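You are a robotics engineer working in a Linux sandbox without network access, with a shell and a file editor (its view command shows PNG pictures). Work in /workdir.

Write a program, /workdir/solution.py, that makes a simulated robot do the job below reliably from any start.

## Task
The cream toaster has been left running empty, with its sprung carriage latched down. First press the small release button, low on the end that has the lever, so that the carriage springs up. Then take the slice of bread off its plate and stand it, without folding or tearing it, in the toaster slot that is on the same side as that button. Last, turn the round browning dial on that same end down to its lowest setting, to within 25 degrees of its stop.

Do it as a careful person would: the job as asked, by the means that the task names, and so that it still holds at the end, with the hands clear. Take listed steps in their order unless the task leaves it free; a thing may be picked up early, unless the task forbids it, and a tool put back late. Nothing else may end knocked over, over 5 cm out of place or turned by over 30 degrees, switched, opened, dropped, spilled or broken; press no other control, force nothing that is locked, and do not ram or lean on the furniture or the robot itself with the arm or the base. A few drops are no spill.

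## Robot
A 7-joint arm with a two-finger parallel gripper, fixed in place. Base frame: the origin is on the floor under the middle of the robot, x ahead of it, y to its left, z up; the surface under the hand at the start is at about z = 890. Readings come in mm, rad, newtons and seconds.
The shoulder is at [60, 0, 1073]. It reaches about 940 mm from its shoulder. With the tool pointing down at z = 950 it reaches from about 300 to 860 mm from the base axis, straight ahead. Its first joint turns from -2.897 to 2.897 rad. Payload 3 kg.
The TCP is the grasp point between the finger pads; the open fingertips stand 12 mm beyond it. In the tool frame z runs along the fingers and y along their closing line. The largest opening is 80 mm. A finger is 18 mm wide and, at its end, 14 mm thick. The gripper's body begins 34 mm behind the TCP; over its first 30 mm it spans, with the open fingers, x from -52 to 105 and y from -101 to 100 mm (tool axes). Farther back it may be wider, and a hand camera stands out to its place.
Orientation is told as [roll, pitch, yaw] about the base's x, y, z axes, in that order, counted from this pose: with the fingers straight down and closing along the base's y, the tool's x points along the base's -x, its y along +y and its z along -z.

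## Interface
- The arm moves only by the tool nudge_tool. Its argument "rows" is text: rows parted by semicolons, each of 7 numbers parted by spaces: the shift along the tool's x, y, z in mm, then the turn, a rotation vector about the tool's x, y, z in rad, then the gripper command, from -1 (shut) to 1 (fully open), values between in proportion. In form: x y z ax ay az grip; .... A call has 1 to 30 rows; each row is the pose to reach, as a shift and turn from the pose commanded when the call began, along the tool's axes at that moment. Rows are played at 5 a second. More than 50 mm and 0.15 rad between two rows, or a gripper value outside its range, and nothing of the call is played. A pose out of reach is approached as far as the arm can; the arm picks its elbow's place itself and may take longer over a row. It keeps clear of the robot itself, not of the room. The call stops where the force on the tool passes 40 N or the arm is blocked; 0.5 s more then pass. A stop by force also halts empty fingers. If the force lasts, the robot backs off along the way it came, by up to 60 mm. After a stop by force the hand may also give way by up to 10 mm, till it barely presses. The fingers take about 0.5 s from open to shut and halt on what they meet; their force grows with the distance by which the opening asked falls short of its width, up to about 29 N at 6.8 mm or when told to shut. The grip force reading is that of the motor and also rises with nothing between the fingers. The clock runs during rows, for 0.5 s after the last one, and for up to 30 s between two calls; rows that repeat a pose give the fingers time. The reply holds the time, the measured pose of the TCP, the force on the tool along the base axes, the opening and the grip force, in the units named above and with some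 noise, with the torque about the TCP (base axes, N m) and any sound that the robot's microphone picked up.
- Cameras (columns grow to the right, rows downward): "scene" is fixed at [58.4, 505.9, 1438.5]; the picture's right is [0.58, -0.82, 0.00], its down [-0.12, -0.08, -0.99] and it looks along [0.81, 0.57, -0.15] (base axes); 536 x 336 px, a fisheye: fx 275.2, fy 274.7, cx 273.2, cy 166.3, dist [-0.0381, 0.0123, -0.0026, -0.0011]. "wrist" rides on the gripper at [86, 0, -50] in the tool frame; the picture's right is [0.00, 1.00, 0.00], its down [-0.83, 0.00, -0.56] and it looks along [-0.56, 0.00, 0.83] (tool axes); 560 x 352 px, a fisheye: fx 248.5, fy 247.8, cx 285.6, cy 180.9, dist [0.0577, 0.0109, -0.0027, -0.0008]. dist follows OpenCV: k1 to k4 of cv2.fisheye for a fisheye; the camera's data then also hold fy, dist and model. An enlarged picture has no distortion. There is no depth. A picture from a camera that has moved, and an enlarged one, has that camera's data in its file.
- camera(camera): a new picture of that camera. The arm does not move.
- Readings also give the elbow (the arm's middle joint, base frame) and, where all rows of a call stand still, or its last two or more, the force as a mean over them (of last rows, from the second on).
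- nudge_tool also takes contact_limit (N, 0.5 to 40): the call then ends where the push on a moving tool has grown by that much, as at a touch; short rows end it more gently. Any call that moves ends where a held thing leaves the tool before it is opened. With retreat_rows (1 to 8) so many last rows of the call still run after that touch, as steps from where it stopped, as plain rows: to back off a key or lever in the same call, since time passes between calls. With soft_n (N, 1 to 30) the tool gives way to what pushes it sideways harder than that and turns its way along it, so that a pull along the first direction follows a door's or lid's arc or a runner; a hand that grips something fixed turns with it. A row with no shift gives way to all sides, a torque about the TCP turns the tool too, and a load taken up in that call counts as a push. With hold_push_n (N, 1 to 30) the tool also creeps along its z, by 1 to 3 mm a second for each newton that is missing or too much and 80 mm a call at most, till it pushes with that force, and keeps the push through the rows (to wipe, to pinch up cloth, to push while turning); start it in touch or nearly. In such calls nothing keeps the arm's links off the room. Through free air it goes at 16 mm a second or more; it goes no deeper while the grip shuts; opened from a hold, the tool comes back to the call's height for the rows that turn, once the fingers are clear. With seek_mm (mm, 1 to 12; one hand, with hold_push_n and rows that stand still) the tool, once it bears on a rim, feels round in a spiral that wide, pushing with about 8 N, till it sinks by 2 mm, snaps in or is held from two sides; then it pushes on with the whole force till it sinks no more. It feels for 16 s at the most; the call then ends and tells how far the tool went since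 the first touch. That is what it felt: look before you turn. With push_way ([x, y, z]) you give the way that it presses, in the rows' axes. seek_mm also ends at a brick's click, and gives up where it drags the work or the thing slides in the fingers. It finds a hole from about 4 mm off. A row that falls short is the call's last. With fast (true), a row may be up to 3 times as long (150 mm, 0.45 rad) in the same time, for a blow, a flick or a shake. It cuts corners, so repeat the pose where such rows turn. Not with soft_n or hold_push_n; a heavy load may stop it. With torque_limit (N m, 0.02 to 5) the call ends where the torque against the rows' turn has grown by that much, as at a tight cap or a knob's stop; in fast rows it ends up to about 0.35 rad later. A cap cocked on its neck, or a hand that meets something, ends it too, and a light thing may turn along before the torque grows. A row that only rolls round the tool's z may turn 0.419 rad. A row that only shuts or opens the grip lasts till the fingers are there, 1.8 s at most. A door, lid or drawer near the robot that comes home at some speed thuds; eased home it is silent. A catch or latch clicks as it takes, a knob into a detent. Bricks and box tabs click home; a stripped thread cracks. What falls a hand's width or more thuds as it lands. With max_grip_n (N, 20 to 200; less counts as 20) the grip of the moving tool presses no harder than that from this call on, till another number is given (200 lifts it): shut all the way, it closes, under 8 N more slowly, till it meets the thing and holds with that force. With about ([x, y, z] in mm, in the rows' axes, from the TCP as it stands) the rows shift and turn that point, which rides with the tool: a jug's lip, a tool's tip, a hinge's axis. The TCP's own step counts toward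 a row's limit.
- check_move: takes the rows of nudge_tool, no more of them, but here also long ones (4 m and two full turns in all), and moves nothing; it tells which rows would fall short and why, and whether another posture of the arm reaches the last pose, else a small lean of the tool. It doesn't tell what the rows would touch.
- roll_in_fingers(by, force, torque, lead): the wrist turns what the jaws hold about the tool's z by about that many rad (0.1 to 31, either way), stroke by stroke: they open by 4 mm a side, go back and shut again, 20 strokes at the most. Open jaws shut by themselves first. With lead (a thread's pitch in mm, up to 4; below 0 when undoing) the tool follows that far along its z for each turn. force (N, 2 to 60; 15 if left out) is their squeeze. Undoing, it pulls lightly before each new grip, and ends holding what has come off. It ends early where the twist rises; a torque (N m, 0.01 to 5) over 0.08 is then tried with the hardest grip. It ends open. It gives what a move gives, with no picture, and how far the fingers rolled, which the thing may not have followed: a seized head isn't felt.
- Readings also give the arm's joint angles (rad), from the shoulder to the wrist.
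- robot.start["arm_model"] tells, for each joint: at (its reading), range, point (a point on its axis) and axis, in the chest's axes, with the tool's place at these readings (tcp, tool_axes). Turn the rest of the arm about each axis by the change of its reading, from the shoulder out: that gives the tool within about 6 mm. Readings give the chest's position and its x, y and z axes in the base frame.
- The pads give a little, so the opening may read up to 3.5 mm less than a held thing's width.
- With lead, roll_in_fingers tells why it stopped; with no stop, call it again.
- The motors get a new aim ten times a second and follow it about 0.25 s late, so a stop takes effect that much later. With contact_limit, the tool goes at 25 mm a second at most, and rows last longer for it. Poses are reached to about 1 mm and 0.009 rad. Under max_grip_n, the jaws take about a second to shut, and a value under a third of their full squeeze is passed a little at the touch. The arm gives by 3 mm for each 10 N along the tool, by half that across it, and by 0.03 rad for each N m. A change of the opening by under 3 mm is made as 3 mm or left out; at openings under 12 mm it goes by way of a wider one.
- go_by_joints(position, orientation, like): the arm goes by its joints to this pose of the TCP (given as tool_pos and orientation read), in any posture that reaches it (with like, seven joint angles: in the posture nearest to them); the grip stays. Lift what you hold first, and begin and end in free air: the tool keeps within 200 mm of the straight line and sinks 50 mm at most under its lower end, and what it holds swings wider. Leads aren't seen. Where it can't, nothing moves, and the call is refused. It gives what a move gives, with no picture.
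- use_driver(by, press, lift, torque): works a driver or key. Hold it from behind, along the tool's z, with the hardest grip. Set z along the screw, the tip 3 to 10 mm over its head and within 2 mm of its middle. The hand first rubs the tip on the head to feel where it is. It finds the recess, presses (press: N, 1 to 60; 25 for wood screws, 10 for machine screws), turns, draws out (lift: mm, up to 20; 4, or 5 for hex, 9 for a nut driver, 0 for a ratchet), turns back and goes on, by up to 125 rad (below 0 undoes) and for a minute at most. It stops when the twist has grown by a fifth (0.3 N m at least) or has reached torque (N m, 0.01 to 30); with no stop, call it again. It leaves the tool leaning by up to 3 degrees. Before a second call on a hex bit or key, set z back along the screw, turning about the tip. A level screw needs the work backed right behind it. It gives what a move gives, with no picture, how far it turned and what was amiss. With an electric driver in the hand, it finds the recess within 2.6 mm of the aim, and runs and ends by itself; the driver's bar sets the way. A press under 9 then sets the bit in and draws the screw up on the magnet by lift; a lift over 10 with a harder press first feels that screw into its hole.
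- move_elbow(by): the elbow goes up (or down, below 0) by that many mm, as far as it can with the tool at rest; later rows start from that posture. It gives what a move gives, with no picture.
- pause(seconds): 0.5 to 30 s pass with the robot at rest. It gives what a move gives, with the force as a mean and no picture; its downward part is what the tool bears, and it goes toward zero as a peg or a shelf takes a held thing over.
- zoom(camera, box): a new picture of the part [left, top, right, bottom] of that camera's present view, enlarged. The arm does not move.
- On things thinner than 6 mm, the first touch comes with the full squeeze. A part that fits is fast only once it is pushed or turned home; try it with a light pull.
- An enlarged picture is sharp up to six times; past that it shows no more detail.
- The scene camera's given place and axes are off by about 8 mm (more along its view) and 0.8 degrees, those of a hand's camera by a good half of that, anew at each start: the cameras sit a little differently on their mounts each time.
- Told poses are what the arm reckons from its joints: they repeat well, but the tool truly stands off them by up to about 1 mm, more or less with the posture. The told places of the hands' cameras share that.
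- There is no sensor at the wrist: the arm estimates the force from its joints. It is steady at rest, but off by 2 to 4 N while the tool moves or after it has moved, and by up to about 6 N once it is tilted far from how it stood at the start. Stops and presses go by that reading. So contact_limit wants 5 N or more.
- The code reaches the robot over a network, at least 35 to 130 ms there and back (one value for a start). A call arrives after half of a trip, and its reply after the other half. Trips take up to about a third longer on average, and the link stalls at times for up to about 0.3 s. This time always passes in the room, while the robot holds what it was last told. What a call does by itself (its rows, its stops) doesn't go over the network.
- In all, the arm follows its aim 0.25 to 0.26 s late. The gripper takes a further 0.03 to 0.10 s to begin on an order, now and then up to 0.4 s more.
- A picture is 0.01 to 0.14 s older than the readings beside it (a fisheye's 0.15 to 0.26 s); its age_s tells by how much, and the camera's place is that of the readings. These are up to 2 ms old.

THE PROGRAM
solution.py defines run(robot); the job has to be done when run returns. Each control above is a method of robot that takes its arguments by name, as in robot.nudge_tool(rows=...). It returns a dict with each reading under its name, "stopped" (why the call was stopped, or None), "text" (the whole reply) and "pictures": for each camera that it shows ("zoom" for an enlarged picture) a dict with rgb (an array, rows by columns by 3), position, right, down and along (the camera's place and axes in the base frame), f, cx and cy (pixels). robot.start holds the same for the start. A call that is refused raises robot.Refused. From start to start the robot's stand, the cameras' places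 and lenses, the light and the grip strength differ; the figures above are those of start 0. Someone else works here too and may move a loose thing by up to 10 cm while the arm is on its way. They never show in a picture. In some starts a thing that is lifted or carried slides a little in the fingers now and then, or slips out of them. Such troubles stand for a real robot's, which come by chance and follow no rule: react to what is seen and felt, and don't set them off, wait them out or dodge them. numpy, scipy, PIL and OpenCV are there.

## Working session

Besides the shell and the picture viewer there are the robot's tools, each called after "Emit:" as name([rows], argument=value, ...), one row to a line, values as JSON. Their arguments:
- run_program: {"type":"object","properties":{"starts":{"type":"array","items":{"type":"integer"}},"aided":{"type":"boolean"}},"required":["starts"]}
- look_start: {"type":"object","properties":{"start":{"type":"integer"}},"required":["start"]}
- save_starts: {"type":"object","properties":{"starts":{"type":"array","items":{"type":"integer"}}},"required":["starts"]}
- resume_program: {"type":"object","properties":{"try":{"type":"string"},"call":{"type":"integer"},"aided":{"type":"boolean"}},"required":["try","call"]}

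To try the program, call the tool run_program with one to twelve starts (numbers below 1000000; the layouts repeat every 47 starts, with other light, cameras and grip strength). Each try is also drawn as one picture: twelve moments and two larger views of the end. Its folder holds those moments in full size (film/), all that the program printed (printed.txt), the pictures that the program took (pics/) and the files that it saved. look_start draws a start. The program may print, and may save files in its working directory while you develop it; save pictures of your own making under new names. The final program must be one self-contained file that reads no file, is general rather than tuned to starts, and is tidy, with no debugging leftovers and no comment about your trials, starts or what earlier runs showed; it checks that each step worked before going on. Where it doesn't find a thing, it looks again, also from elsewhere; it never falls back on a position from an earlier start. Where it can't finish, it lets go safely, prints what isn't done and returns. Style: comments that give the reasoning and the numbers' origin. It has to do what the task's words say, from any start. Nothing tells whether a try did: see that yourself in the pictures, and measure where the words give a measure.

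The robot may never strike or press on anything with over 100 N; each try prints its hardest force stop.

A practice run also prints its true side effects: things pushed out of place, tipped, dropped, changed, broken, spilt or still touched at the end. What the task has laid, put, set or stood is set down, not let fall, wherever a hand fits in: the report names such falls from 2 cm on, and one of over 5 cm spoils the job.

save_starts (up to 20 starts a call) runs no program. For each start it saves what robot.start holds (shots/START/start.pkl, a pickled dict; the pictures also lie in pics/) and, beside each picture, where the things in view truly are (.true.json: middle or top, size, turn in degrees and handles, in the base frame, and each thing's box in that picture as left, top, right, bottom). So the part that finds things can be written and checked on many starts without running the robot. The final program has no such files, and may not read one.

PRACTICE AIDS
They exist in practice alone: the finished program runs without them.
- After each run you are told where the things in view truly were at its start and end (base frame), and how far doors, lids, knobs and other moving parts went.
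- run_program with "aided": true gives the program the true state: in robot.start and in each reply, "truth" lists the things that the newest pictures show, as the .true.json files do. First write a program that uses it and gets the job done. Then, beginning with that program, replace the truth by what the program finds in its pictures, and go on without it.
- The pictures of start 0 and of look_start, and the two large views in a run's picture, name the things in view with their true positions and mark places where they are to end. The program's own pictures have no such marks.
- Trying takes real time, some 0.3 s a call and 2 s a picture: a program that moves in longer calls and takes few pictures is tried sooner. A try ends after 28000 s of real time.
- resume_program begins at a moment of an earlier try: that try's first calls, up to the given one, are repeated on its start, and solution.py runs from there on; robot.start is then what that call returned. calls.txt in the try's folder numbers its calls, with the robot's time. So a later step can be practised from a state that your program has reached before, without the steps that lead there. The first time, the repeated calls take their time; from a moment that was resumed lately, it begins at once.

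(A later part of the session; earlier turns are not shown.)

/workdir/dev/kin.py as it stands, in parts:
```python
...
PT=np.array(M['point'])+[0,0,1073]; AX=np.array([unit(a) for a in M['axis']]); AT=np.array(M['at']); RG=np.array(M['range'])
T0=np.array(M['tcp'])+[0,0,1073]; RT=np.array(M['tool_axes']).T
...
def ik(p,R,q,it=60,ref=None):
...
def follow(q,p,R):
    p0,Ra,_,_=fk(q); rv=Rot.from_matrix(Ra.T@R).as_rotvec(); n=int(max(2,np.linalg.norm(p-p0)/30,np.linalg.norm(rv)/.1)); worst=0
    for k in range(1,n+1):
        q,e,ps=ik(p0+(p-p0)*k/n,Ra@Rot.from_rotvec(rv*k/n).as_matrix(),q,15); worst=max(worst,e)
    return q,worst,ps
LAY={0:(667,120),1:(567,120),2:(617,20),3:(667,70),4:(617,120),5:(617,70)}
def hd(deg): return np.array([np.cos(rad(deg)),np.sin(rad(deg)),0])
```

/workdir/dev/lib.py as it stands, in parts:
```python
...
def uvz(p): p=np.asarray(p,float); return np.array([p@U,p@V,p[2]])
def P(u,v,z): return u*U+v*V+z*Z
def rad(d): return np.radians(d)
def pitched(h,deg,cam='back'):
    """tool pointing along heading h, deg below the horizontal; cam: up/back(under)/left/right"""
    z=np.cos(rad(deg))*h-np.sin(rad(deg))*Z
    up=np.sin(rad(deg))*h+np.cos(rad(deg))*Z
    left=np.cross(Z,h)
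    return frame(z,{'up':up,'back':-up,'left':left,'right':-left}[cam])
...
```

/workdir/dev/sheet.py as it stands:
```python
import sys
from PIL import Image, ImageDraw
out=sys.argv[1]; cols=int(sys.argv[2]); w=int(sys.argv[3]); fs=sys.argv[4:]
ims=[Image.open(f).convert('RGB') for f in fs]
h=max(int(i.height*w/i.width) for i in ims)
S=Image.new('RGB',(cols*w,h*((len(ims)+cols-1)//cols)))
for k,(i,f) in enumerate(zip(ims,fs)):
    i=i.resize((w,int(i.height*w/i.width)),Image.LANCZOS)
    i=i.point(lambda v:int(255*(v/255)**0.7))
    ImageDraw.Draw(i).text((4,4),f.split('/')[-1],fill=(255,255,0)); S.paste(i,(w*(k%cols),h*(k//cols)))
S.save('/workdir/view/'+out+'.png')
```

```bash
cd /workdir/runs/012_start23; python3 ../../dev/sheet.py a 4 460 i0.png i1.png i2.png i4.png i2s.png i4s.png d1.png d4.png; head -20 printed.txt | cut -c1-330
```

```text
t56.5 uvz [ 446.7  -80.4 1131. ]  err 1.2 0.004 F [ 0.6 -0.8  0.6] w 3.0 gf 4.8 q [1.36, -0.58, -0.57, 2.39, -0.31, 1.27, -0.43]  
t60.3 uvz [ 467.2   19.7 1199.8]  err 0.4 0.005 F [-0.8 -1.3 -0.7] w 3.0 gf 4.3 q [1.83, -0.58, -0.7, 2.15, -0.36, 1.46, -1.71]  
t63.1 uvz [ 517.6  127.6 1230.2]  err 0.6 0.005 F [-0.9 -1.6  0.9] w 3.0 gf 4.8 q [2.09, -0.53, -0.73, 2.12, -0.59, 1.18, -2.38]  
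t65.7 uvz [ 710.1  128.6 1215.6]  err 0.9 0.006 F [-0.9 -1.5  0. ] w 3.0 gf 5.0 q [2.17, 0.14, -1.17, 1.9, -0.1, 0.48, -2.79]  
i0 [ 740.3  128.  1158. ] [[795.0, 122.0, 1193.0], [795.0, 135.0, 1192.0], [680.0, 134.0, 1132.0], [680.0, 122.0, 1132.0]] 1224.0
t67.9 uvz [ 711.1  127.9 1174.7]  err 0.9 0.004 F [-2.1 -0.1  1.8] w 3.0 gf 5.0 q [2.11, 0.19, -1.11, 1.97, -0.06, 0.38, -2.81]  
i1 [ 740.3  129.4 1116. ] [[796.0, 127.0, 1151.0], [795.0, 139.0, 1151.0], [680.0, 131.0, 1091.0], [680.0, 120.0, 1091.0]] 1183.0
t71.8 uvz [ 710.1  127.6 1104.1]  err 0.4 0.004 F [-1.6 -0.3  2.6] w 3.0 gf 5.0 q [1.98, 0.28, -0.98, 2.06, 0.07, 0.21, -2.88]  
i2 [ 739.6  134.4 1056. ] [[795.0, 130.0, 1094.0], [793.0, 143.0, 1095.0], [679.0, 143.0, 1028.0], [678.0, 132.0, 1028.0]] 1113.0
t73.8 uvz [ 710.1  127.7 1104.1]  err 0.1 0.002 F [-1.3 -0.2  2.1] w 34.0 gf 0.0 q [1.99, 0.28, -0.98, 2.06, 0.07, 0.21, -2.88]  
i3 [ 731.9  136.5 1065. ] [[784.0, 127.0, 1032.0], [781.0, 146.0, 1107.0], [675.0, 142.0, 1036.0], [675.0, 130.0, 1030.0]] 1121.0
t75.8 uvz [ 676.5  128.2 1141.2]  err 0.5 0.000 F [-0.7 -1.1  1.1] w 34.0 gf 0.0 q [2.42, 0.13, -1.4, 2.13, -0.22, 0.28, -2.67]  
t76.9 uvz [ 677.1  127.7 1200.4]  err 0.5 0.006 F [-0.2 -0.8  0.9] w 79.7 gf 0.0 q [2.8, 0.14, -1.78, 2.04, -0.12, 0.42, -2.77]  
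i4 [ 729.7  135.8 1065. ] [[783.0, 126.0, 1026.0], [777.0, 148.0, 1108.0], [675.0, 140.0, 1035.0], [675.0, 129.0, 1028.0]] 1120.0
{'name': 'toaster lever', 'centre': [439.0, 581.0, 1016.0], 'handles': [[355.0, 497.0, 1053.0]], 'moves': 'slides', 'axis': [0.0, 0.0, -1.0], 'now': -0.0, 'shut_open': [0.0, 76.0]}
t79.1 uvz [ 495.3   77.6 1199. ]  err 29.0 0.103 F [-0.6  0.5  1. ] w 79.7 gf 0.1 q [2.86, 0.8, -2.18, 2.1, 0.66, 1.48, -3.42]  
t79.9 uvz [ 495.3   77.3 1198.9]  err 56.8 1.562 F [-0.2  0.4  0.8] w 79.7 gf 0.1 q [2.86, 0.8, -2.18, 2.09, 0.66, 1.48, -3.41]  
t80.7 uvz [ 495.3   77.4 1199. ]  err 103.1 3.131 F [-0.4  0.4  0.8] w 79.7 gf 0.1 q [2.86, 0.8, -2.18, 2.09, 0.66, 1.48, -3.41]  
t83.3 uvz [ 514.7   74.2 1108. ]  err 151.6 1.940 F [-1.6 -0.5  1. ] w 39.7 gf 0.0 q [2.85, 0.82, -2.11, 2.38, 1.1, 1.22, -2.52]  
t84.1 uvz [ 514.8   74.3 1108.2]  err 186.1 1.943 F [-1.3 -0.4  1. ] w 39.7 gf 0.0 q [2.85, 0.82, -2.11, 2.38, 1.1, 1.22, -2.52]  
```

View /workdir/view/a.png

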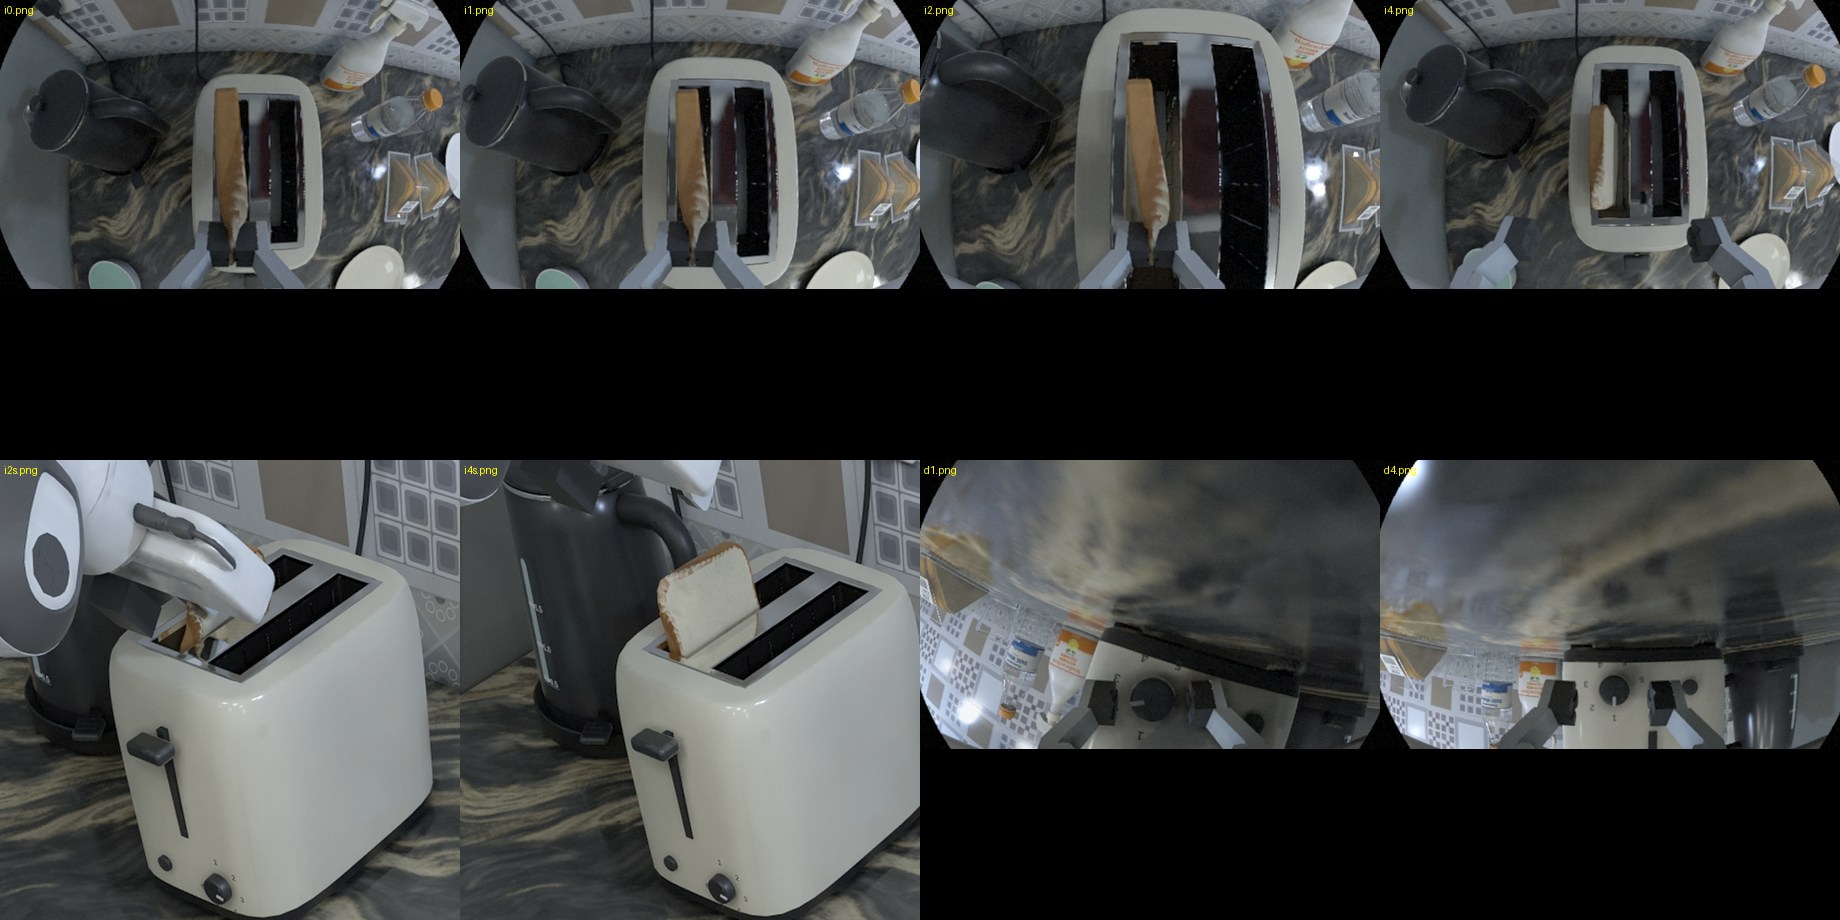

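```bash
cd /workdir
cat > dev/k2.py <<'E'
from kin import *
def swivels(p,R):
    out=[]
    az=np.arctan2(p[1],p[0]-60)
    for q3 in (-1.2,-.6,0,.6,1.2):
      for q5 in (-1.3,0,1.3):
        q=np.array([az-q3,.2,q3,2.3,q5,.6,-q5-.5])
        q,e,ps=ik(p,R,q,40)
        if e<.5: out.append(q)
    return out
def margin(q): return np.minimum(q-RG[:,0],RG[:,1]-q).min()
for l in (0,1,2):
    u,v=LAY[l]; print('layout',l)
    R=pitched(U,50,'back'); tip=R@np.array([-9,0,12.])
    def sw(deg,back):
        Q=Rot.from_rotvec(U*rad(deg)).as_matrix(); return P(u-back,v,928)-Q@tip,Q@R
    for q in swivels(P(u-100,v,1000),pitched(U,60,'back')):
        m=margin(q); qq=q; e=0; Q=[]
        for pose in (sw(0,30),sw(18,2),sw(-18,2)):
            qq,e1,ps=follow(qq,*pose); e=max(e,e1); m=min(m,margin(qq)); Q.append(qq)
        if e<1 and m>.25: print(np.round(q,2).tolist(),'m %.2f'%m,np.round(Q[1],2).tolist(),np.round(Q[2],2).tolist(),uvz(ps[3]).round())
E
cd dev; time python3 k2.py
```

```text
layout 0
layout 1
[0.06, -0.78, 1.3, 2.69, 1.17, 0.47, -0.37] m 0.34 [-0.54, -0.67, 1.76, 2.44, 2.15, 0.46, -1.18] [-0.47, -0.96, 1.87, 2.43, 1.41, 0.18, -0.56] [  32.  242. 1234.]
layout 2
[-0.24, -0.65, 1.3, 2.63, 1.27, 0.46, -0.73] m 0.41 [-0.92, -0.55, 1.86, 2.37, 2.04, 0.53, -1.35] [-0.77, -0.94, 1.89, 2.32, 1.77, 0.22, -1.11] [ 115.  229. 1239.]
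real	0m1.480s
user	0m1.389s
sys	0m0.112s
```

```bash
cd /workdir; cat > dev/kin2.py <<'E'
from kin import *
K=np.array([[[0,-a[2],a[1]],[a[2],0,-a[0]],[-a[1],a[0],0]] for a in AX])
def FK(q):
    n=len(q); R=np.tile(np.eye(3),(n,1,1)); t=np.zeros((n,3)); ps=[];ax=[]
    for i in range(7):
        ps.append(R@PT[i]+t); ax.append(R@AX[i]); a=(q[:,i]-AT[i])[:,None,None]
        R=R@(np.eye(3)+np.sin(a)*K[i]+(1-np.cos(a))*(K[i]@K[i])); t=ps[-1]-R@PT[i]
    return R@T0+t,R@RT,np.stack(ps,1),np.stack(ax,1)
def IK(p,R,q,it):
    for _ in range(it+1):
        pp,RR,ps,ax=FK(q)
        e=np.hstack([(p-pp)/300,Rot.from_matrix(R@RR.transpose(0,2,1)).as_rotvec()])
        if _==it: break
        J=np.concatenate([np.cross(ax,pp[:,None]-ps)/300,ax],2)
        dq=(J@np.linalg.solve(J.transpose(0,2,1)@J+1e-4*np.eye(6),e[...,None]))[...,0]
        dq*=np.minimum(1,.5/(np.abs(dq).max(1,keepdims=True)+1e-9)); q=np.clip(q+dq,RG[:,0],RG[:,1])
    return q,np.linalg.norm(e,axis=1)*300,ps
def family(poses,n=400):
    q=np.random.default_rng(0).uniform(RG[:,0],RG[:,1],(n,7))
    q,e,ps=IK(*poses[0],q,50); q=q[e<.5]; ps0=ps[e<.5]; Q=[q]; m=MG(q); low=ps0[:,3,2]
    for (p0,Ra),(p,R) in zip(poses,poses[1:]):
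        rv=Rot.from_matrix(Ra.T@R).as_rotvec(); k=int(max(1,np.linalg.norm(p-p0)/40,np.linalg.norm(rv)/.15))
        for j in range(1,k+1):
            q,e,ps=IK(p0+(p-p0)*j/k,Ra@Rot.from_rotvec(rv*j/k).as_matrix(),q,4); m=np.minimum(m,np.where(e<1,MG(q),-1)); low=np.minimum(low,ps[:,3,2])
        Q.append(q)
    return np.stack(Q,1),m,ps0,low
def MG(q): return np.minimum(q-RG[:,0],RG[:,1]-q).min(1)
def report(poses,show,top=6):
    Q,m,ps,low=family(poses); seen=[]
    for i in np.argsort(-m):
        if low[i]<1150 or m[i]<0.05 or any(np.abs(Q[i,0]-s).max()<.6 for s in seen): continue
        seen.append(Q[i,0]); print('  m %.2f'%m[i],*[np.round(Q[i,k],1).tolist() for k in show],'elb',uvz(ps[i,3]).round())
        if len(seen)>=top: break
E
cat > dev/k2.py <<'E'
from kin2 import *
for l in (0,1,2):
    u,v=LAY[l]; print('layout',l)
    R=pitched(U,50,'back'); tip=R@np.array([-9,0,12.])
    def sw(deg,back):
        Q=Rot.from_rotvec(U*rad(deg)).as_matrix(); return P(u-back,v,928)-Q@tip,Q@R
    report([(P(u-120,v,1060),pitched(U,70,'back')),sw(0,30),sw(18,2),sw(-18,2)],(0,2,3),4)
    print(' carry')
    c=P(u-137,v-260,890); h=hd(92)
    report([(c-120*h+130*Z,pitched(h,60,'left')),(c-85*h+52*Z,pitched(h,41,'left')),(c-50*h+190*Z,pitched(h,90,'left')),(P(u-120,v-60,1210),pitched(U,90,'back')),(P(u+115,v+58,1230),pitched(U,58,'back')),(P(u+100,v+58,1115),pitched(U,58,'back'))],(0,1,4,5),4)
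E
cd dev; time python3 k2.py
```

```text
layout 0
  m 0.68 [-0.3, -0.8, 1.3, 2.3, 1.0, 0.9, -0.3] [-1.0, -0.7, 2.0, 2.1, 2.0, 0.4, -1.1] [-0.8, -1.0, 2.0, 2.1, 1.3, 0.2, -0.5] elb [  14.  193. 1298.]
  m 0.49 [-0.5, 1.1, 1.9, 2.3, -1.3, 1.3, 1.1] [-0.3, 1.2, 1.4, 2.2, -2.1, 0.7, 1.5] [-0.1, 0.9, 1.4, 2.2, -2.0, 1.1, 1.4] elb [ 199. -269. 1249.]
  m 0.24 [2.2, -0.3, -1.0, 2.4, -0.6, 0.7, 0.8] [1.0, 0.4, -0.1, 2.3, -0.5, -0.3, 0.8] [2.2, 0.7, -1.1, 2.3, -0.0, -0.0, 0.5] elb [  99. -114. 1387.]
  m 0.15 [-1.4, 0.2, 2.5, 2.4, -0.4, 0.6, 0.6] [-1.8, -0.5, 2.6, 2.2, -1.0, -0.4, 1.4] [-1.2, -0.5, 2.1, 2.2, -0.9, 0.1, 1.2] elb [  82.  -71. 1396.]
 carry
  m 0.51 [-1.2, -0.8, 1.2, 2.5, 1.3, 1.5, -0.6] [-1.4, -0.6, 1.5, 2.5, 1.5, 1.4, -0.9] [-1.2, -1.1, 1.5, 1.2, 1.2, 1.3, -0.2] [-1.0, -1.2, 1.5, 1.5, 1.3, 1.1, -0.3] elb [ 196.  127. 1306.]
  m 0.49 [-0.5, -0.3, 0.7, 2.5, 0.9, 1.0, -0.4] [-0.5, -0.0, 0.7, 2.5, 1.2, 0.9, -0.8] [-1.4, -0.6, 2.2, 1.3, 0.4, 0.9, 0.1] [-1.3, -0.6, 2.2, 1.6, 0.5, 0.7, 0.1] elb [  81.   11. 1393.]
  m 0.48 [2.0, 0.9, -1.9, 2.5, 1.3, 1.5, -0.6] [1.8, 0.6, -1.6, 2.5, 1.6, 1.5, -0.9] [1.9, 1.1, -1.7, 1.2, 1.2, 1.3, -0.2] [2.1, 1.2, -1.6, 1.5, 1.3, 1.1, -0.3] elb [ 199.  129. 1303.]
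  m 0.48 [0.1, -0.3, 0.1, 2.5, 0.7, 0.9, -0.3] [0.2, -0.0, -0.0, 2.5, 1.2, 0.9, -0.8] [0.7, 0.5, 0.6, 1.3, -0.5, 1.0, 0.5] [0.7, 0.4, 0.5, 1.6, -0.6, 0.7, 0.7] elb [  44.  -38. 1400.]
layout 1
  m 0.42 [-0.6, 1.2, 2.1, 2.6, -1.3, 1.4, 1.3] [-0.5, 1.2, 1.5, 2.5, -2.2, 0.8, 1.7] [-0.3, 0.9, 1.5, 2.5, -2.0, 1.2, 1.5] elb [ 155. -304. 1233.]
  m 0.42 [-0.0, -1.2, 1.1, 2.6, 1.1, 1.1, -0.4] [-0.5, -1.0, 1.7, 2.5, 2.2, 0.7, -0.9] [-0.4, -1.3, 1.8, 2.4, 1.6, 0.5, -0.6] elb [ -89.  214. 1228.]
  m 0.08 [0.4, -0.7, 0.8, 2.7, 0.5, 0.7, 0.0] [-1.6, -0.2, 2.6, 2.6, -0.4, -0.5, 0.8] [-0.6, -0.7, 1.9, 2.6, 0.5, -0.1, 0.1] elb [ -72.   66. 1359.]
 carry
  m 0.30 [-1.1, -1.0, 1.0, 2.7, 1.2, 1.6, -0.8] [-1.3, -0.7, 1.2, 2.7, 1.4, 1.6, -1.0] [-0.9, -1.3, 1.2, 1.7, 1.4, 1.4, -0.3] [-0.8, -1.4, 1.3, 1.9, 1.5, 1.2, -0.4] elb [ 186.  158. 1288.]
  m 0.27 [-0.5, -0.6, 0.5, 2.7, 0.9, 1.2, -0.6] [-0.5, -0.3, 0.5, 2.8, 1.2, 1.1, -0.9] [-0.7, -0.6, 1.5, 1.7, 0.7, 0.9, -0.1] [-0.7, -0.7, 1.6, 2.0, 0.8, 0.7, -0.1] elb [  51.   78. 1376.]
  m 0.24 [2.1, 0.9, -2.2, 2.7, 1.1, 1.5, -0.8] [2.0, 0.5, -2.0, 2.7, 1.4, 1.4, -1.0] [2.3, 1.2, -1.9, 1.7, 1.3, 1.3, -0.3] [2.4, 1.3, -1.8, 1.9, 1.4, 1.2, -0.4] elb [ 158.  146. 1313.]
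  m 0.23 [0.2, -0.5, -0.1, 2.8, 0.6, 1.0, -0.3] [0.4, -0.2, -0.3, 2.8, 1.0, 0.9, -0.8] [0.4, 0.1, 0.7, 1.8, -0.4, 0.8, 0.6] [0.4, 0.1, 0.7, 2.0, -0.5, 0.6, 0.7] elb [ -35.   -0. 1388.]
layout 2
  m 0.48 [-0.4, -1.1, 1.1, 2.5, 1.2, 1.1, -0.7] [-0.8, -0.9, 1.7, 2.4, 2.1, 0.9, -1.1] [-0.7, -1.2, 1.8, 2.4, 1.8, 0.5, -1.0] elb [   2.  234. 1242.]
  m 0.48 [-1.0, 0.9, 2.0, 2.5, -1.1, 1.1, 0.9] [-0.6, 0.9, 1.3, 2.3, -2.0, 0.4, 1.6] [-0.4, 0.6, 1.3, 2.4, -1.9, 0.8, 1.4] elb [  66. -285. 1291.]
  m 0.21 [2.2, -1.1, -1.1, 2.5, -1.2, 1.2, 1.0] [2.5, -1.2, -1.7, 2.4, -2.0, 0.6, 1.4] [2.7, -0.9, -1.7, 2.4, -2.0, 1.0, 1.3] elb [  86. -314. 1250.]
  m 0.10 [2.8, 1.1, -2.0, 2.5, 1.2, 1.1, -0.7] [2.4, 1.0, -1.5, 2.4, 2.1, 0.9, -1.1] [2.5, 1.3, -1.4, 2.4, 1.8, 0.5, -1.0] elb [   3.  236. 1239.]
 carry
  m 0.62 [-1.5, -0.7, 1.3, 2.4, 1.1, 1.5, -0.8] [-1.8, -0.5, 1.7, 2.4, 1.3, 1.5, -1.0] [-1.0, -1.0, 1.4, 1.6, 1.2, 1.2, -0.4] [-0.9, -1.1, 1.5, 1.9, 1.3, 1.0, -0.5] elb [ 222.   45. 1331.]
  m 0.58 [-0.9, -0.2, 0.8, 2.4, 0.8, 1.1, -0.6] [-0.9, 0.1, 0.8, 2.4, 1.0, 1.0, -0.8] [-1.0, -0.5, 1.7, 1.7, 0.6, 0.9, -0.2] [-1.0, -0.5, 1.8, 1.9, 0.7, 0.6, -0.3] elb [ 102.  -31. 1394.]
  m 0.58 [-0.2, -0.2, 0.2, 2.4, 0.6, 1.0, -0.5] [-0.2, 0.1, 0.1, 2.4, 1.0, 1.1, -0.8] [0.2, 0.2, 0.8, 1.7, -0.4, 0.8, 0.4] [0.2, 0.2, 0.8, 1.9, -0.5, 0.5, 0.5] elb [  67.  -58. 1398.]
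  m 0.57 [-2.2, 0.3, 2.2, 2.5, 0.3, 0.9, -0.3] [-1.8, -0.4, 1.7, 2.4, 1.3, 1.4, -0.9] [-1.0, -0.9, 1.4, 1.6, 1.1, 1.2, -0.4] [-0.9, -1.0, 1.5, 1.9, 1.3, 1.0, -0.5] elb [   2. -116. 1389.]
real	0m1.486s
user	0m1.631s
sys	0m0.036s
```

```bash
cd /workdir && ls && cat dev/lib.py && ls runs dev
```

```text
dev
pics
runs
shots
solution.py
start0
view
import numpy as np, cv2
from scipy.spatial.transform import Rotation as Rot
np.set_printoptions(precision=1, suppress=True, linewidth=200)
R0=np.diag([-1.,1,-1]); Z=np.array([0,0,1.])
def unit(v): v=np.asarray(v,float); return v/np.linalg.norm(v)
def frame(z,x):
    z=unit(z); x=unit(np.asarray(x,float)-z*np.dot(x,z)); return np.column_stack([x,np.cross(z,x),z])
def ori(R): return Rot.from_matrix(R@R0.T).as_euler('xyz')
U=unit([1,1,0]); V=unit([-1,1,0])
def uvz(p): p=np.asarray(p,float); return np.array([p@U,p@V,p[2]])
def P(u,v,z): return u*U+v*V+z*Z
def rad(d): return np.radians(d)
def pitched(h,deg,cam='back'):
    """tool pointing along heading h, deg below the horizontal; cam: up/back(under)/left/right"""
    z=np.cos(rad(deg))*h-np.sin(rad(deg))*Z
    up=np.sin(rad(deg))*h+np.cos(rad(deg))*Z
    left=np.cross(Z,h)
    return frame(z,{'up':up,'back':-up,'left':left,'right':-left}[cam])
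class Arm:
    def __init__(s,robot):
        s.r=robot; s.last=robot.start; s.g=1.0 if robot.start['grip_width']>70 else -1.0; s.truth={}; s.take(robot.start)
    def take(s,rep):
        if 'tool_pos' in rep:
            s.last=rep
            s.p=np.array(rep['tool_pos'],float); s.R=Rot.from_euler('xyz',rep['orientation']).as_matrix()@R0
        t=rep.get('truth')
        if t:
            for x in (t['things'] if isinstance(t,dict) else t): s.truth[x['name']]=x
        return rep
    def rows(s,path,step=40,turn=0.13):
        out=[]; p0,Ra=s.p,s.R
        for p,R in path:
            rv=Rot.from_matrix(Ra.T@R).as_rotvec()
            n=int(max(1,np.ceil(np.linalg.norm(p-p0)/step),np.ceil(np.linalg.norm(rv)/turn)))
            for k in range(1,n+1):
                out.append((p0+(p-p0)*k/n,Ra@Rot.from_rotvec(rv*k/n).as_matrix()))
            p0,Ra=p,R
        return out
    def text(s,poses,g):
        return '; '.join('%.2f %.2f %.2f %.4f %.4f %.4f %.3f'%(*(s.R.T@(p-s.p)),*Rot.from_matrix(s.R.T@R).as_rotvec(),g) for p,R in poses)
    def go(s,p=None,R=None,g=None,step=40,turn=0.13,hold=0,quiet=False,**kw):
        p=s.p if p is None else np.asarray(p,float); R=s.R if R is None else R
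        if g is not None: s.g=g
        poses=s.rows([(p,R)],step,turn); poses+=[poses[-1]]*hold
        while poses:
            rep=s.take(s.r.nudge_tool(rows=s.text(poses[:28],s.g),**kw)); poses=poses[28:]
            if rep['stopped']: break
        if not quiet: s.say(p,R)
        return rep
    def say(s,p=None,R=None):
        r=s.last
        e='' if p is None else ' err %.1f %.3f'%(np.linalg.norm(s.p-p),np.linalg.norm(Rot.from_matrix(s.R.T@R).as_rotvec()))
        print('t%.1f'%r['time'],'uvz',uvz(s.p),e,'F',uvz(r['force']),'w',r['grip_width'],'gf',r['grip_force'],'q',np.round(r['joint angles'],2).tolist(),r['stopped'] or '', [l for l in r['text'].split('\n') if 'sound' in l.lower() or 'heard' in l.lower()] or '')
    def save(s,name,cam='wrist',box=None):
        import pickle
        rep=s.r.camera(camera=cam) if box is None else s.r.zoom(camera=cam,box=box)
        s.take(rep)
        pic=rep['pictures']['zoom' if box is not None else cam]
        cv2.imwrite(name+'.png',pic['rgb'][:,:,::-1]); pickle.dump(dict(pic=pic,p=s.p,R=s.R,truth=dict(s.truth)),open(name+'.pkl','wb'))
        return pic
def project(pic,X):
    X=np.atleast_2d(X)-pic['position']; c=X@np.column_stack([pic['right'],pic['down'],pic['along']])
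    if pic.get('model')=='fisheye':
        r=np.hypot(c[:,0],c[:,1])+1e-9; t=np.arctan2(r,c[:,2]); k=pic['dist']
        d=t*(1+k[0]*t**2+k[1]*t**4+k[2]*t**6+k[3]*t**8)/r
    else: d=1/c[:,2]
    return np.column_stack([pic['cx']+pic['f']*c[:,0]*d,pic['cy']+pic.get('fy',pic['f'])*c[:,1]*d])
def rays(pic,px):
    px=np.atleast_2d(px).astype(float); a=(px[:,0]-pic['cx'])/pic['f']; b=(px[:,1]-pic['cy'])/pic.get('fy',pic['f'])
    if pic.get('model')=='fisheye':
        d=np.hypot(a,b)+1e-9; t=d.copy(); k=pic['dist']
        for _ in range(12): t=d/(1+k[0]*t**2+k[1]*t**4+k[2]*t**6+k[3]*t**8)
        c=np.column_stack([a/d*np.sin(t),b/d*np.sin(t),np.cos(t)])
    else: c=np.column_stack([a,b,np.ones(len(a))]); c/=np.linalg.norm(c,axis=1)[:,None]
    return c@np.array([pic['right'],pic['down'],pic['along']])
def onplane(pic,px,n,d):
    r=rays(pic,px); o=pic['position']; return o+r*((d-o@n)/(r@n))[:,None]
def boxat(pic,X,half):
    c=project(pic,X)[0]; h,w=pic['rgb'].shape[:2]; hh=half*h/w
    x=np.clip(c[0],half,w-half); y=np.clip(c[1],hh,h-hh)
    return [int(x-half),int(y-hh),int(x+half),int(y+hh)]
def hd(deg): return np.array([np.cos(rad(deg)),np.sin(rad(deg)),0])
def bread(a):
    t=a.truth['slice of bread']; return np.array(t['centre']),np.array(t['corners']),t['top_z']
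def G(w): return w/40-1
def play(a,items,**kw):
    t='; '.join('%.2f %.2f %.2f %.4f %.4f %.4f %.3f'%(*(a.R.T@(p-a.p)),*Rot.from_matrix(a.R.T@R).as_rotvec(),G(w)) for p,R,w in items)
    a.g=G(items[-1][2]); rep=a.take(a.r.nudge_tool(rows=t,**kw)); a.say(*items[-1][:2]); return rep
dev:
e1.py
e2.py
e3.py
e4.py
e5.py
e6.py
e7.py
e8.py
k1.py
k2.py
kin.py
kin2.py
lib.py
mk.sh
sheet.py
sideview.py
table.py

runs:
002_start1
005_start35
006_start23
007_start23
008_start23
009_start23
010_start23
011_start23
012_start23
```

```bash
cd /workdir && cat dev/e6.py dev/e7.py dev/e8.py; cat dev/kin2.py; nproc; free -g
```

```text
def run(robot):
    a=Arm(robot)
    sc=a.save('s0','scene')
    o=uvz(a.truth['toaster browning dial']['pivot'])
    a.go(P(o[0]-200,o[1]-50,1150),pitched(U,90,'back'),quiet=True)
    R=pitched(U,50,'back'); tip=R@np.array([-9,0,12.])
    a.go(P(o[0]-80,o[1]+64,970),R,g=-1,quiet=True)
    a.go(P(o[0]-15,o[1]+64,929)-tip,R,step=15,hold=2,contact_limit=8)
    for d in (-6,-4.5,-3.5,-2.5,-1.5):
        rep=a.go(P(o[0]+d,o[1]+64,929)-tip,R,hold=1)
        if 'heard' in rep['text']: break
    a.save('on_s','scene',boxat(sc,a.p+60*Z,45)); print(a.truth['toaster lever'])
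    a.go(P(o[0]-100,o[1]+64,970),R,quiet=True)
    a.go(P(o[0]-200,o[1]-100,1100),pitched(U,90,'back'),g=1,quiet=True)
    a.save('v0')
    c,cs,top=bread(a); c[2]=0
    d=hd(279); R=pitched(-d,90,'back')
    a.go(c-d*55+990*Z,R,g=1,quiet=True)
    a.go(c-d*55+930*Z,R,hold=1,quiet=True)
    def zt(s): return np.interp(np.hypot(53,max(0,-s+8)),[58,74,84,94],[896,901,904.5,909])+1.5+12
    a.go(c-d*55+zt(-55)*Z,R,step=3,hold=1,contact_limit=6)
    a.save('p1')
    play(a,[(c+d*s+max(zt(s),911)*Z,R,80) for s in np.arange(-51,22,4)],contact_limit=6)
    a.save('p2'); 
    a.go(a.p-4*d,quiet=True)
    a.go(c+d*40+1020*Z,R)
    a.save('p4'); a.save('p4s','scene',boxat(sc,c+905*Z,40)); print(bread(a))
    pc=np.array(a.truth['side plate']['centre'])*[1,1,0]
    c,cs,top=bread(a); lead=cs[np.argmax(cs@d)]*[1,1,0]
    h=unit((c-lead)*[1,1,0]); print('heading',np.degrees(np.arctan2(h[1],h[0])),'overhang',np.linalg.norm(lead-pc)-100)
    over=np.linalg.norm(lead-pc)-100; lead=lead+890*Z+over*h
    def pose(s,ht,w,th):
        R=pitched(h,th,'left'); up=np.sin(rad(th))*h+np.cos(rad(th))*Z
        return lead+s*h+ht*Z+up*w/2-12*R[:,2],R,w
    def snap(n):
        a.save(n); print(n,bread(a)[0],bread(a)[1].tolist(),bread(a)[2])
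    p,R,w=pose(-55,90,80,41)
    a.go(p+30*Z,pitched(h,90,'left'),g=1,quiet=True)
    a.go(p,R,quiet=True)
    a.go(*pose(-50,28,80,41)[:2],step=20,hold=1)
    a.go(*pose(-42,15,80,41)[:2],step=4,contact_limit=8,hold=1)
    snap('g0')
    a.go(*pose(-4,15,80,41)[:2],step=5,contact_limit=8,hold=1)
    snap('g1')
    play(a,[pose(-4,20,80,41),pose(-4,25,70,41),pose(-3,30,58,41),pose(-2,35,46,41)])
    snap('g2')
    play(a,[pose(-1,39,34,41),pose(0,43,24,41),pose(1,46,16,41)])
    snap('g3')
    for w in (12,8):
        play(a,[pose(1,46,w,41)]*4)
    snap('g4')
    a.go(a.p+45*Z+30*h,pitched(h,65,'left'),step=15,hold=2)
    snap('g5')
    a.go(a.p+70*Z+20*h,pitched(h,90,'left'),step=15,hold=2)
    snap('g6'); a.save('g6s','scene',boxat(sc,a.p-30*Z,40))
def run(robot):
    a=Arm(robot)
    sc=a.save('s0','scene')
    h=unit(a.R[:,2]*[1,1,0]); p,R=a.p.copy(),a.R.copy()
    def snap(n):
        a.save(n); print(n,bread(a)[0],bread(a)[1].tolist(),bread(a)[2])
    for w in (8,5,2):
        play(a,[(p,R,w)]*5)
        snap('w%d'%w)
    a.go(a.p+45*Z+30*h,pitched(h,65,'left'),step=15,hold=2)
    snap('g5')
    a.go(a.p+70*Z+20*h,pitched(h,90,'left'),step=15,hold=2)
    snap('g6'); a.save('g6s','scene',boxat(sc,a.p-30*Z,40))
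    a.go(a.p-70*Z-20*h,pitched(h,65,'left'),step=15,hold=2)
    a.go(a.p-35*Z-30*h,R,step=15,hold=2)
    a.go(g=0,hold=2)
    a.go(a.p-50*h+20*Z)
    a.go(a.p+100*Z+50*h,pitched(h,90,'left'),hold=2)
    pic=a.save('g7'); a.save('g7z','wrist',boxat(pic,bread(a)[0],110))
def run(robot):
    a=Arm(robot); a.g=G(2)
    sc=a.save('s0','scene')
    o=np.array([617.3,70,928])
    def snap(n):
        a.save(n); a.save(n+'s','scene',boxat(sc,a.p-30*Z,40)); print(n,uvz(bread(a)[0]),[uvz(c).round().tolist() for c in bread(a)[1]],bread(a)[2])
    a.go(P(o[0]-170,o[1]-150,1130),frame(-Z,hd(260)),step=25,turn=.1)
    a.go(P(o[0]-150,o[1]-50,1200),frame(-Z,hd(350)),step=25,turn=.1)
    a.go(P(o[0]-100,o[1]+58,1230),pitched(U,70,'up'),step=25,turn=.1)
    R=pitched(U,48,'up')
    a.go(P(o[0]+93,o[1]+58,1215),R,step=25,turn=.1,hold=2)
    snap('i0')
    a.go(P(o[0]+93,o[1]+58,1175),R,step=8,hold=1)
    snap('i1')
    a.go(P(o[0]+93,o[1]+58,1104),R,step=8,hold=1,contact_limit=6)
    snap('i2')
    a.go(g=G(34),hold=3)
    snap('i3')
    a.go(a.p-50*R[:,2],step=10)
    a.go(P(o[0]+60,o[1]+58,1200),R,g=1)
    snap('i4'); print(a.truth['toaster lever'])
    a.go(P(o[0]-150,o[1],1200),pitched(U,90,'up'))
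    a.go(P(o[0]-150,o[1],1150),pitched(U,90,'right'))
    a.go(P(o[0]-150,o[1],1100),pitched(U,90,'back'))
    R=pitched(U,50,'back'); tip=R@np.array([-9,0,12.])
    a.go(P(o[0]-70,o[1],960),R,g=G(40))
    c=P(*o)
    def sw(deg,back):
        Q=Rot.from_rotvec(U*rad(deg)).as_matrix(); return c-back*U-Q@tip,Q@R
    a.go(*sw(0,30),step=15,hold=1); snap('d0')
    a.go(*sw(18,2),step=5,turn=.06,hold=1,contact_limit=8)
    for k in range(3):
        rep=a.go(g=G(18),hold=3); print(rep['wrist_torque'])
        rep=play(a,[(*sw(x,2),18) for x in np.linspace(18,-18,10)[1:]]+[(*sw(-18,2),18)],torque_limit=.5); print(uvz(rep['wrist_torque'])*100,rep['text'].split('\n')[-1])
        a.go(g=G(36),hold=2)
        a.save('d%d'%(k+1)); print(a.truth['toaster browning dial']['now'])
        play(a,[(*sw(x,2),36) for x in np.linspace(-18,18,7)[1:]])
    a.go(*sw(0,50),step=15,hold=1); snap('d4')
from kin import *
K=np.array([[[0,-a[2],a[1]],[a[2],0,-a[0]],[-a[1],a[0],0]] for a in AX])
def FK(q):
    n=len(q); R=np.tile(np.eye(3),(n,1,1)); t=np.zeros((n,3)); ps=[];ax=[]
    for i in range(7):
        ps.append(R@PT[i]+t); ax.append(R@AX[i]); a=(q[:,i]-AT[i])[:,None,None]
        R=R@(np.eye(3)+np.sin(a)*K[i]+(1-np.cos(a))*(K[i]@K[i])); t=ps[-1]-R@PT[i]
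    return R@T0+t,R@RT,np.stack(ps,1),np.stack(ax,1)
def IK(p,R,q,it):
    for _ in range(it+1):
        pp,RR,ps,ax=FK(q)
        e=np.hstack([(p-pp)/300,Rot.from_matrix(R@RR.transpose(0,2,1)).as_rotvec()])
        if _==it: break
        J=np.concatenate([np.cross(ax,pp[:,None]-ps)/300,ax],2)
        dq=(J@np.linalg.solve(J.transpose(0,2,1)@J+1e-4*np.eye(6),e[...,None]))[...,0]
        dq*=np.minimum(1,.5/(np.abs(dq).max(1,keepdims=True)+1e-9)); q=np.clip(q+dq,RG[:,0],RG[:,1])
    return q,np.linalg.norm(e,axis=1)*300,ps
def family(poses,n=400):
    q=np.random.default_rng(0).uniform(RG[:,0],RG[:,1],(n,7))
    q,e,ps=IK(*poses[0],q,50); q=q[e<.5]; ps0=ps[e<.5]; Q=[q]; m=MG(q); low=ps0[:,3,2]
    for (p0,Ra),(p,R) in zip(poses,poses[1:]):
        rv=Rot.from_matrix(Ra.T@R).as_rotvec(); k=int(max(1,np.linalg.norm(p-p0)/40,np.linalg.norm(rv)/.15))
        for j in range(1,k+1):
            q,e,ps=IK(p0+(p-p0)*j/k,Ra@Rot.from_rotvec(rv*j/k).as_matrix(),q,4); m=np.minimum(m,np.where(e<1,MG(q),-1)); low=np.minimum(low,ps[:,3,2])
        Q.append(q)
    return np.stack(Q,1),m,ps0,low
def MG(q): return np.minimum(q-RG[:,0],RG[:,1]-q).min(1)
def report(poses,show,top=6):
    Q,m,ps,low=family(poses); seen=[]
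    for i in np.argsort(-m):
        if low[i]<1150 or m[i]<0.05 or any(np.abs(Q[i,0]-s).max()<.6 for s in seen): continue
        seen.append(Q[i,0]); print('  m %.2f'%m[i],*[np.round(Q[i,k],1).tolist() for k in show],'elb',uvz(ps[i,3]).round())
        if len(seen)>=top: break
2
               total        used        free      shared  buff/cache   available
Mem:               3           0           3           0           0           3
Swap:              0           0           0
```

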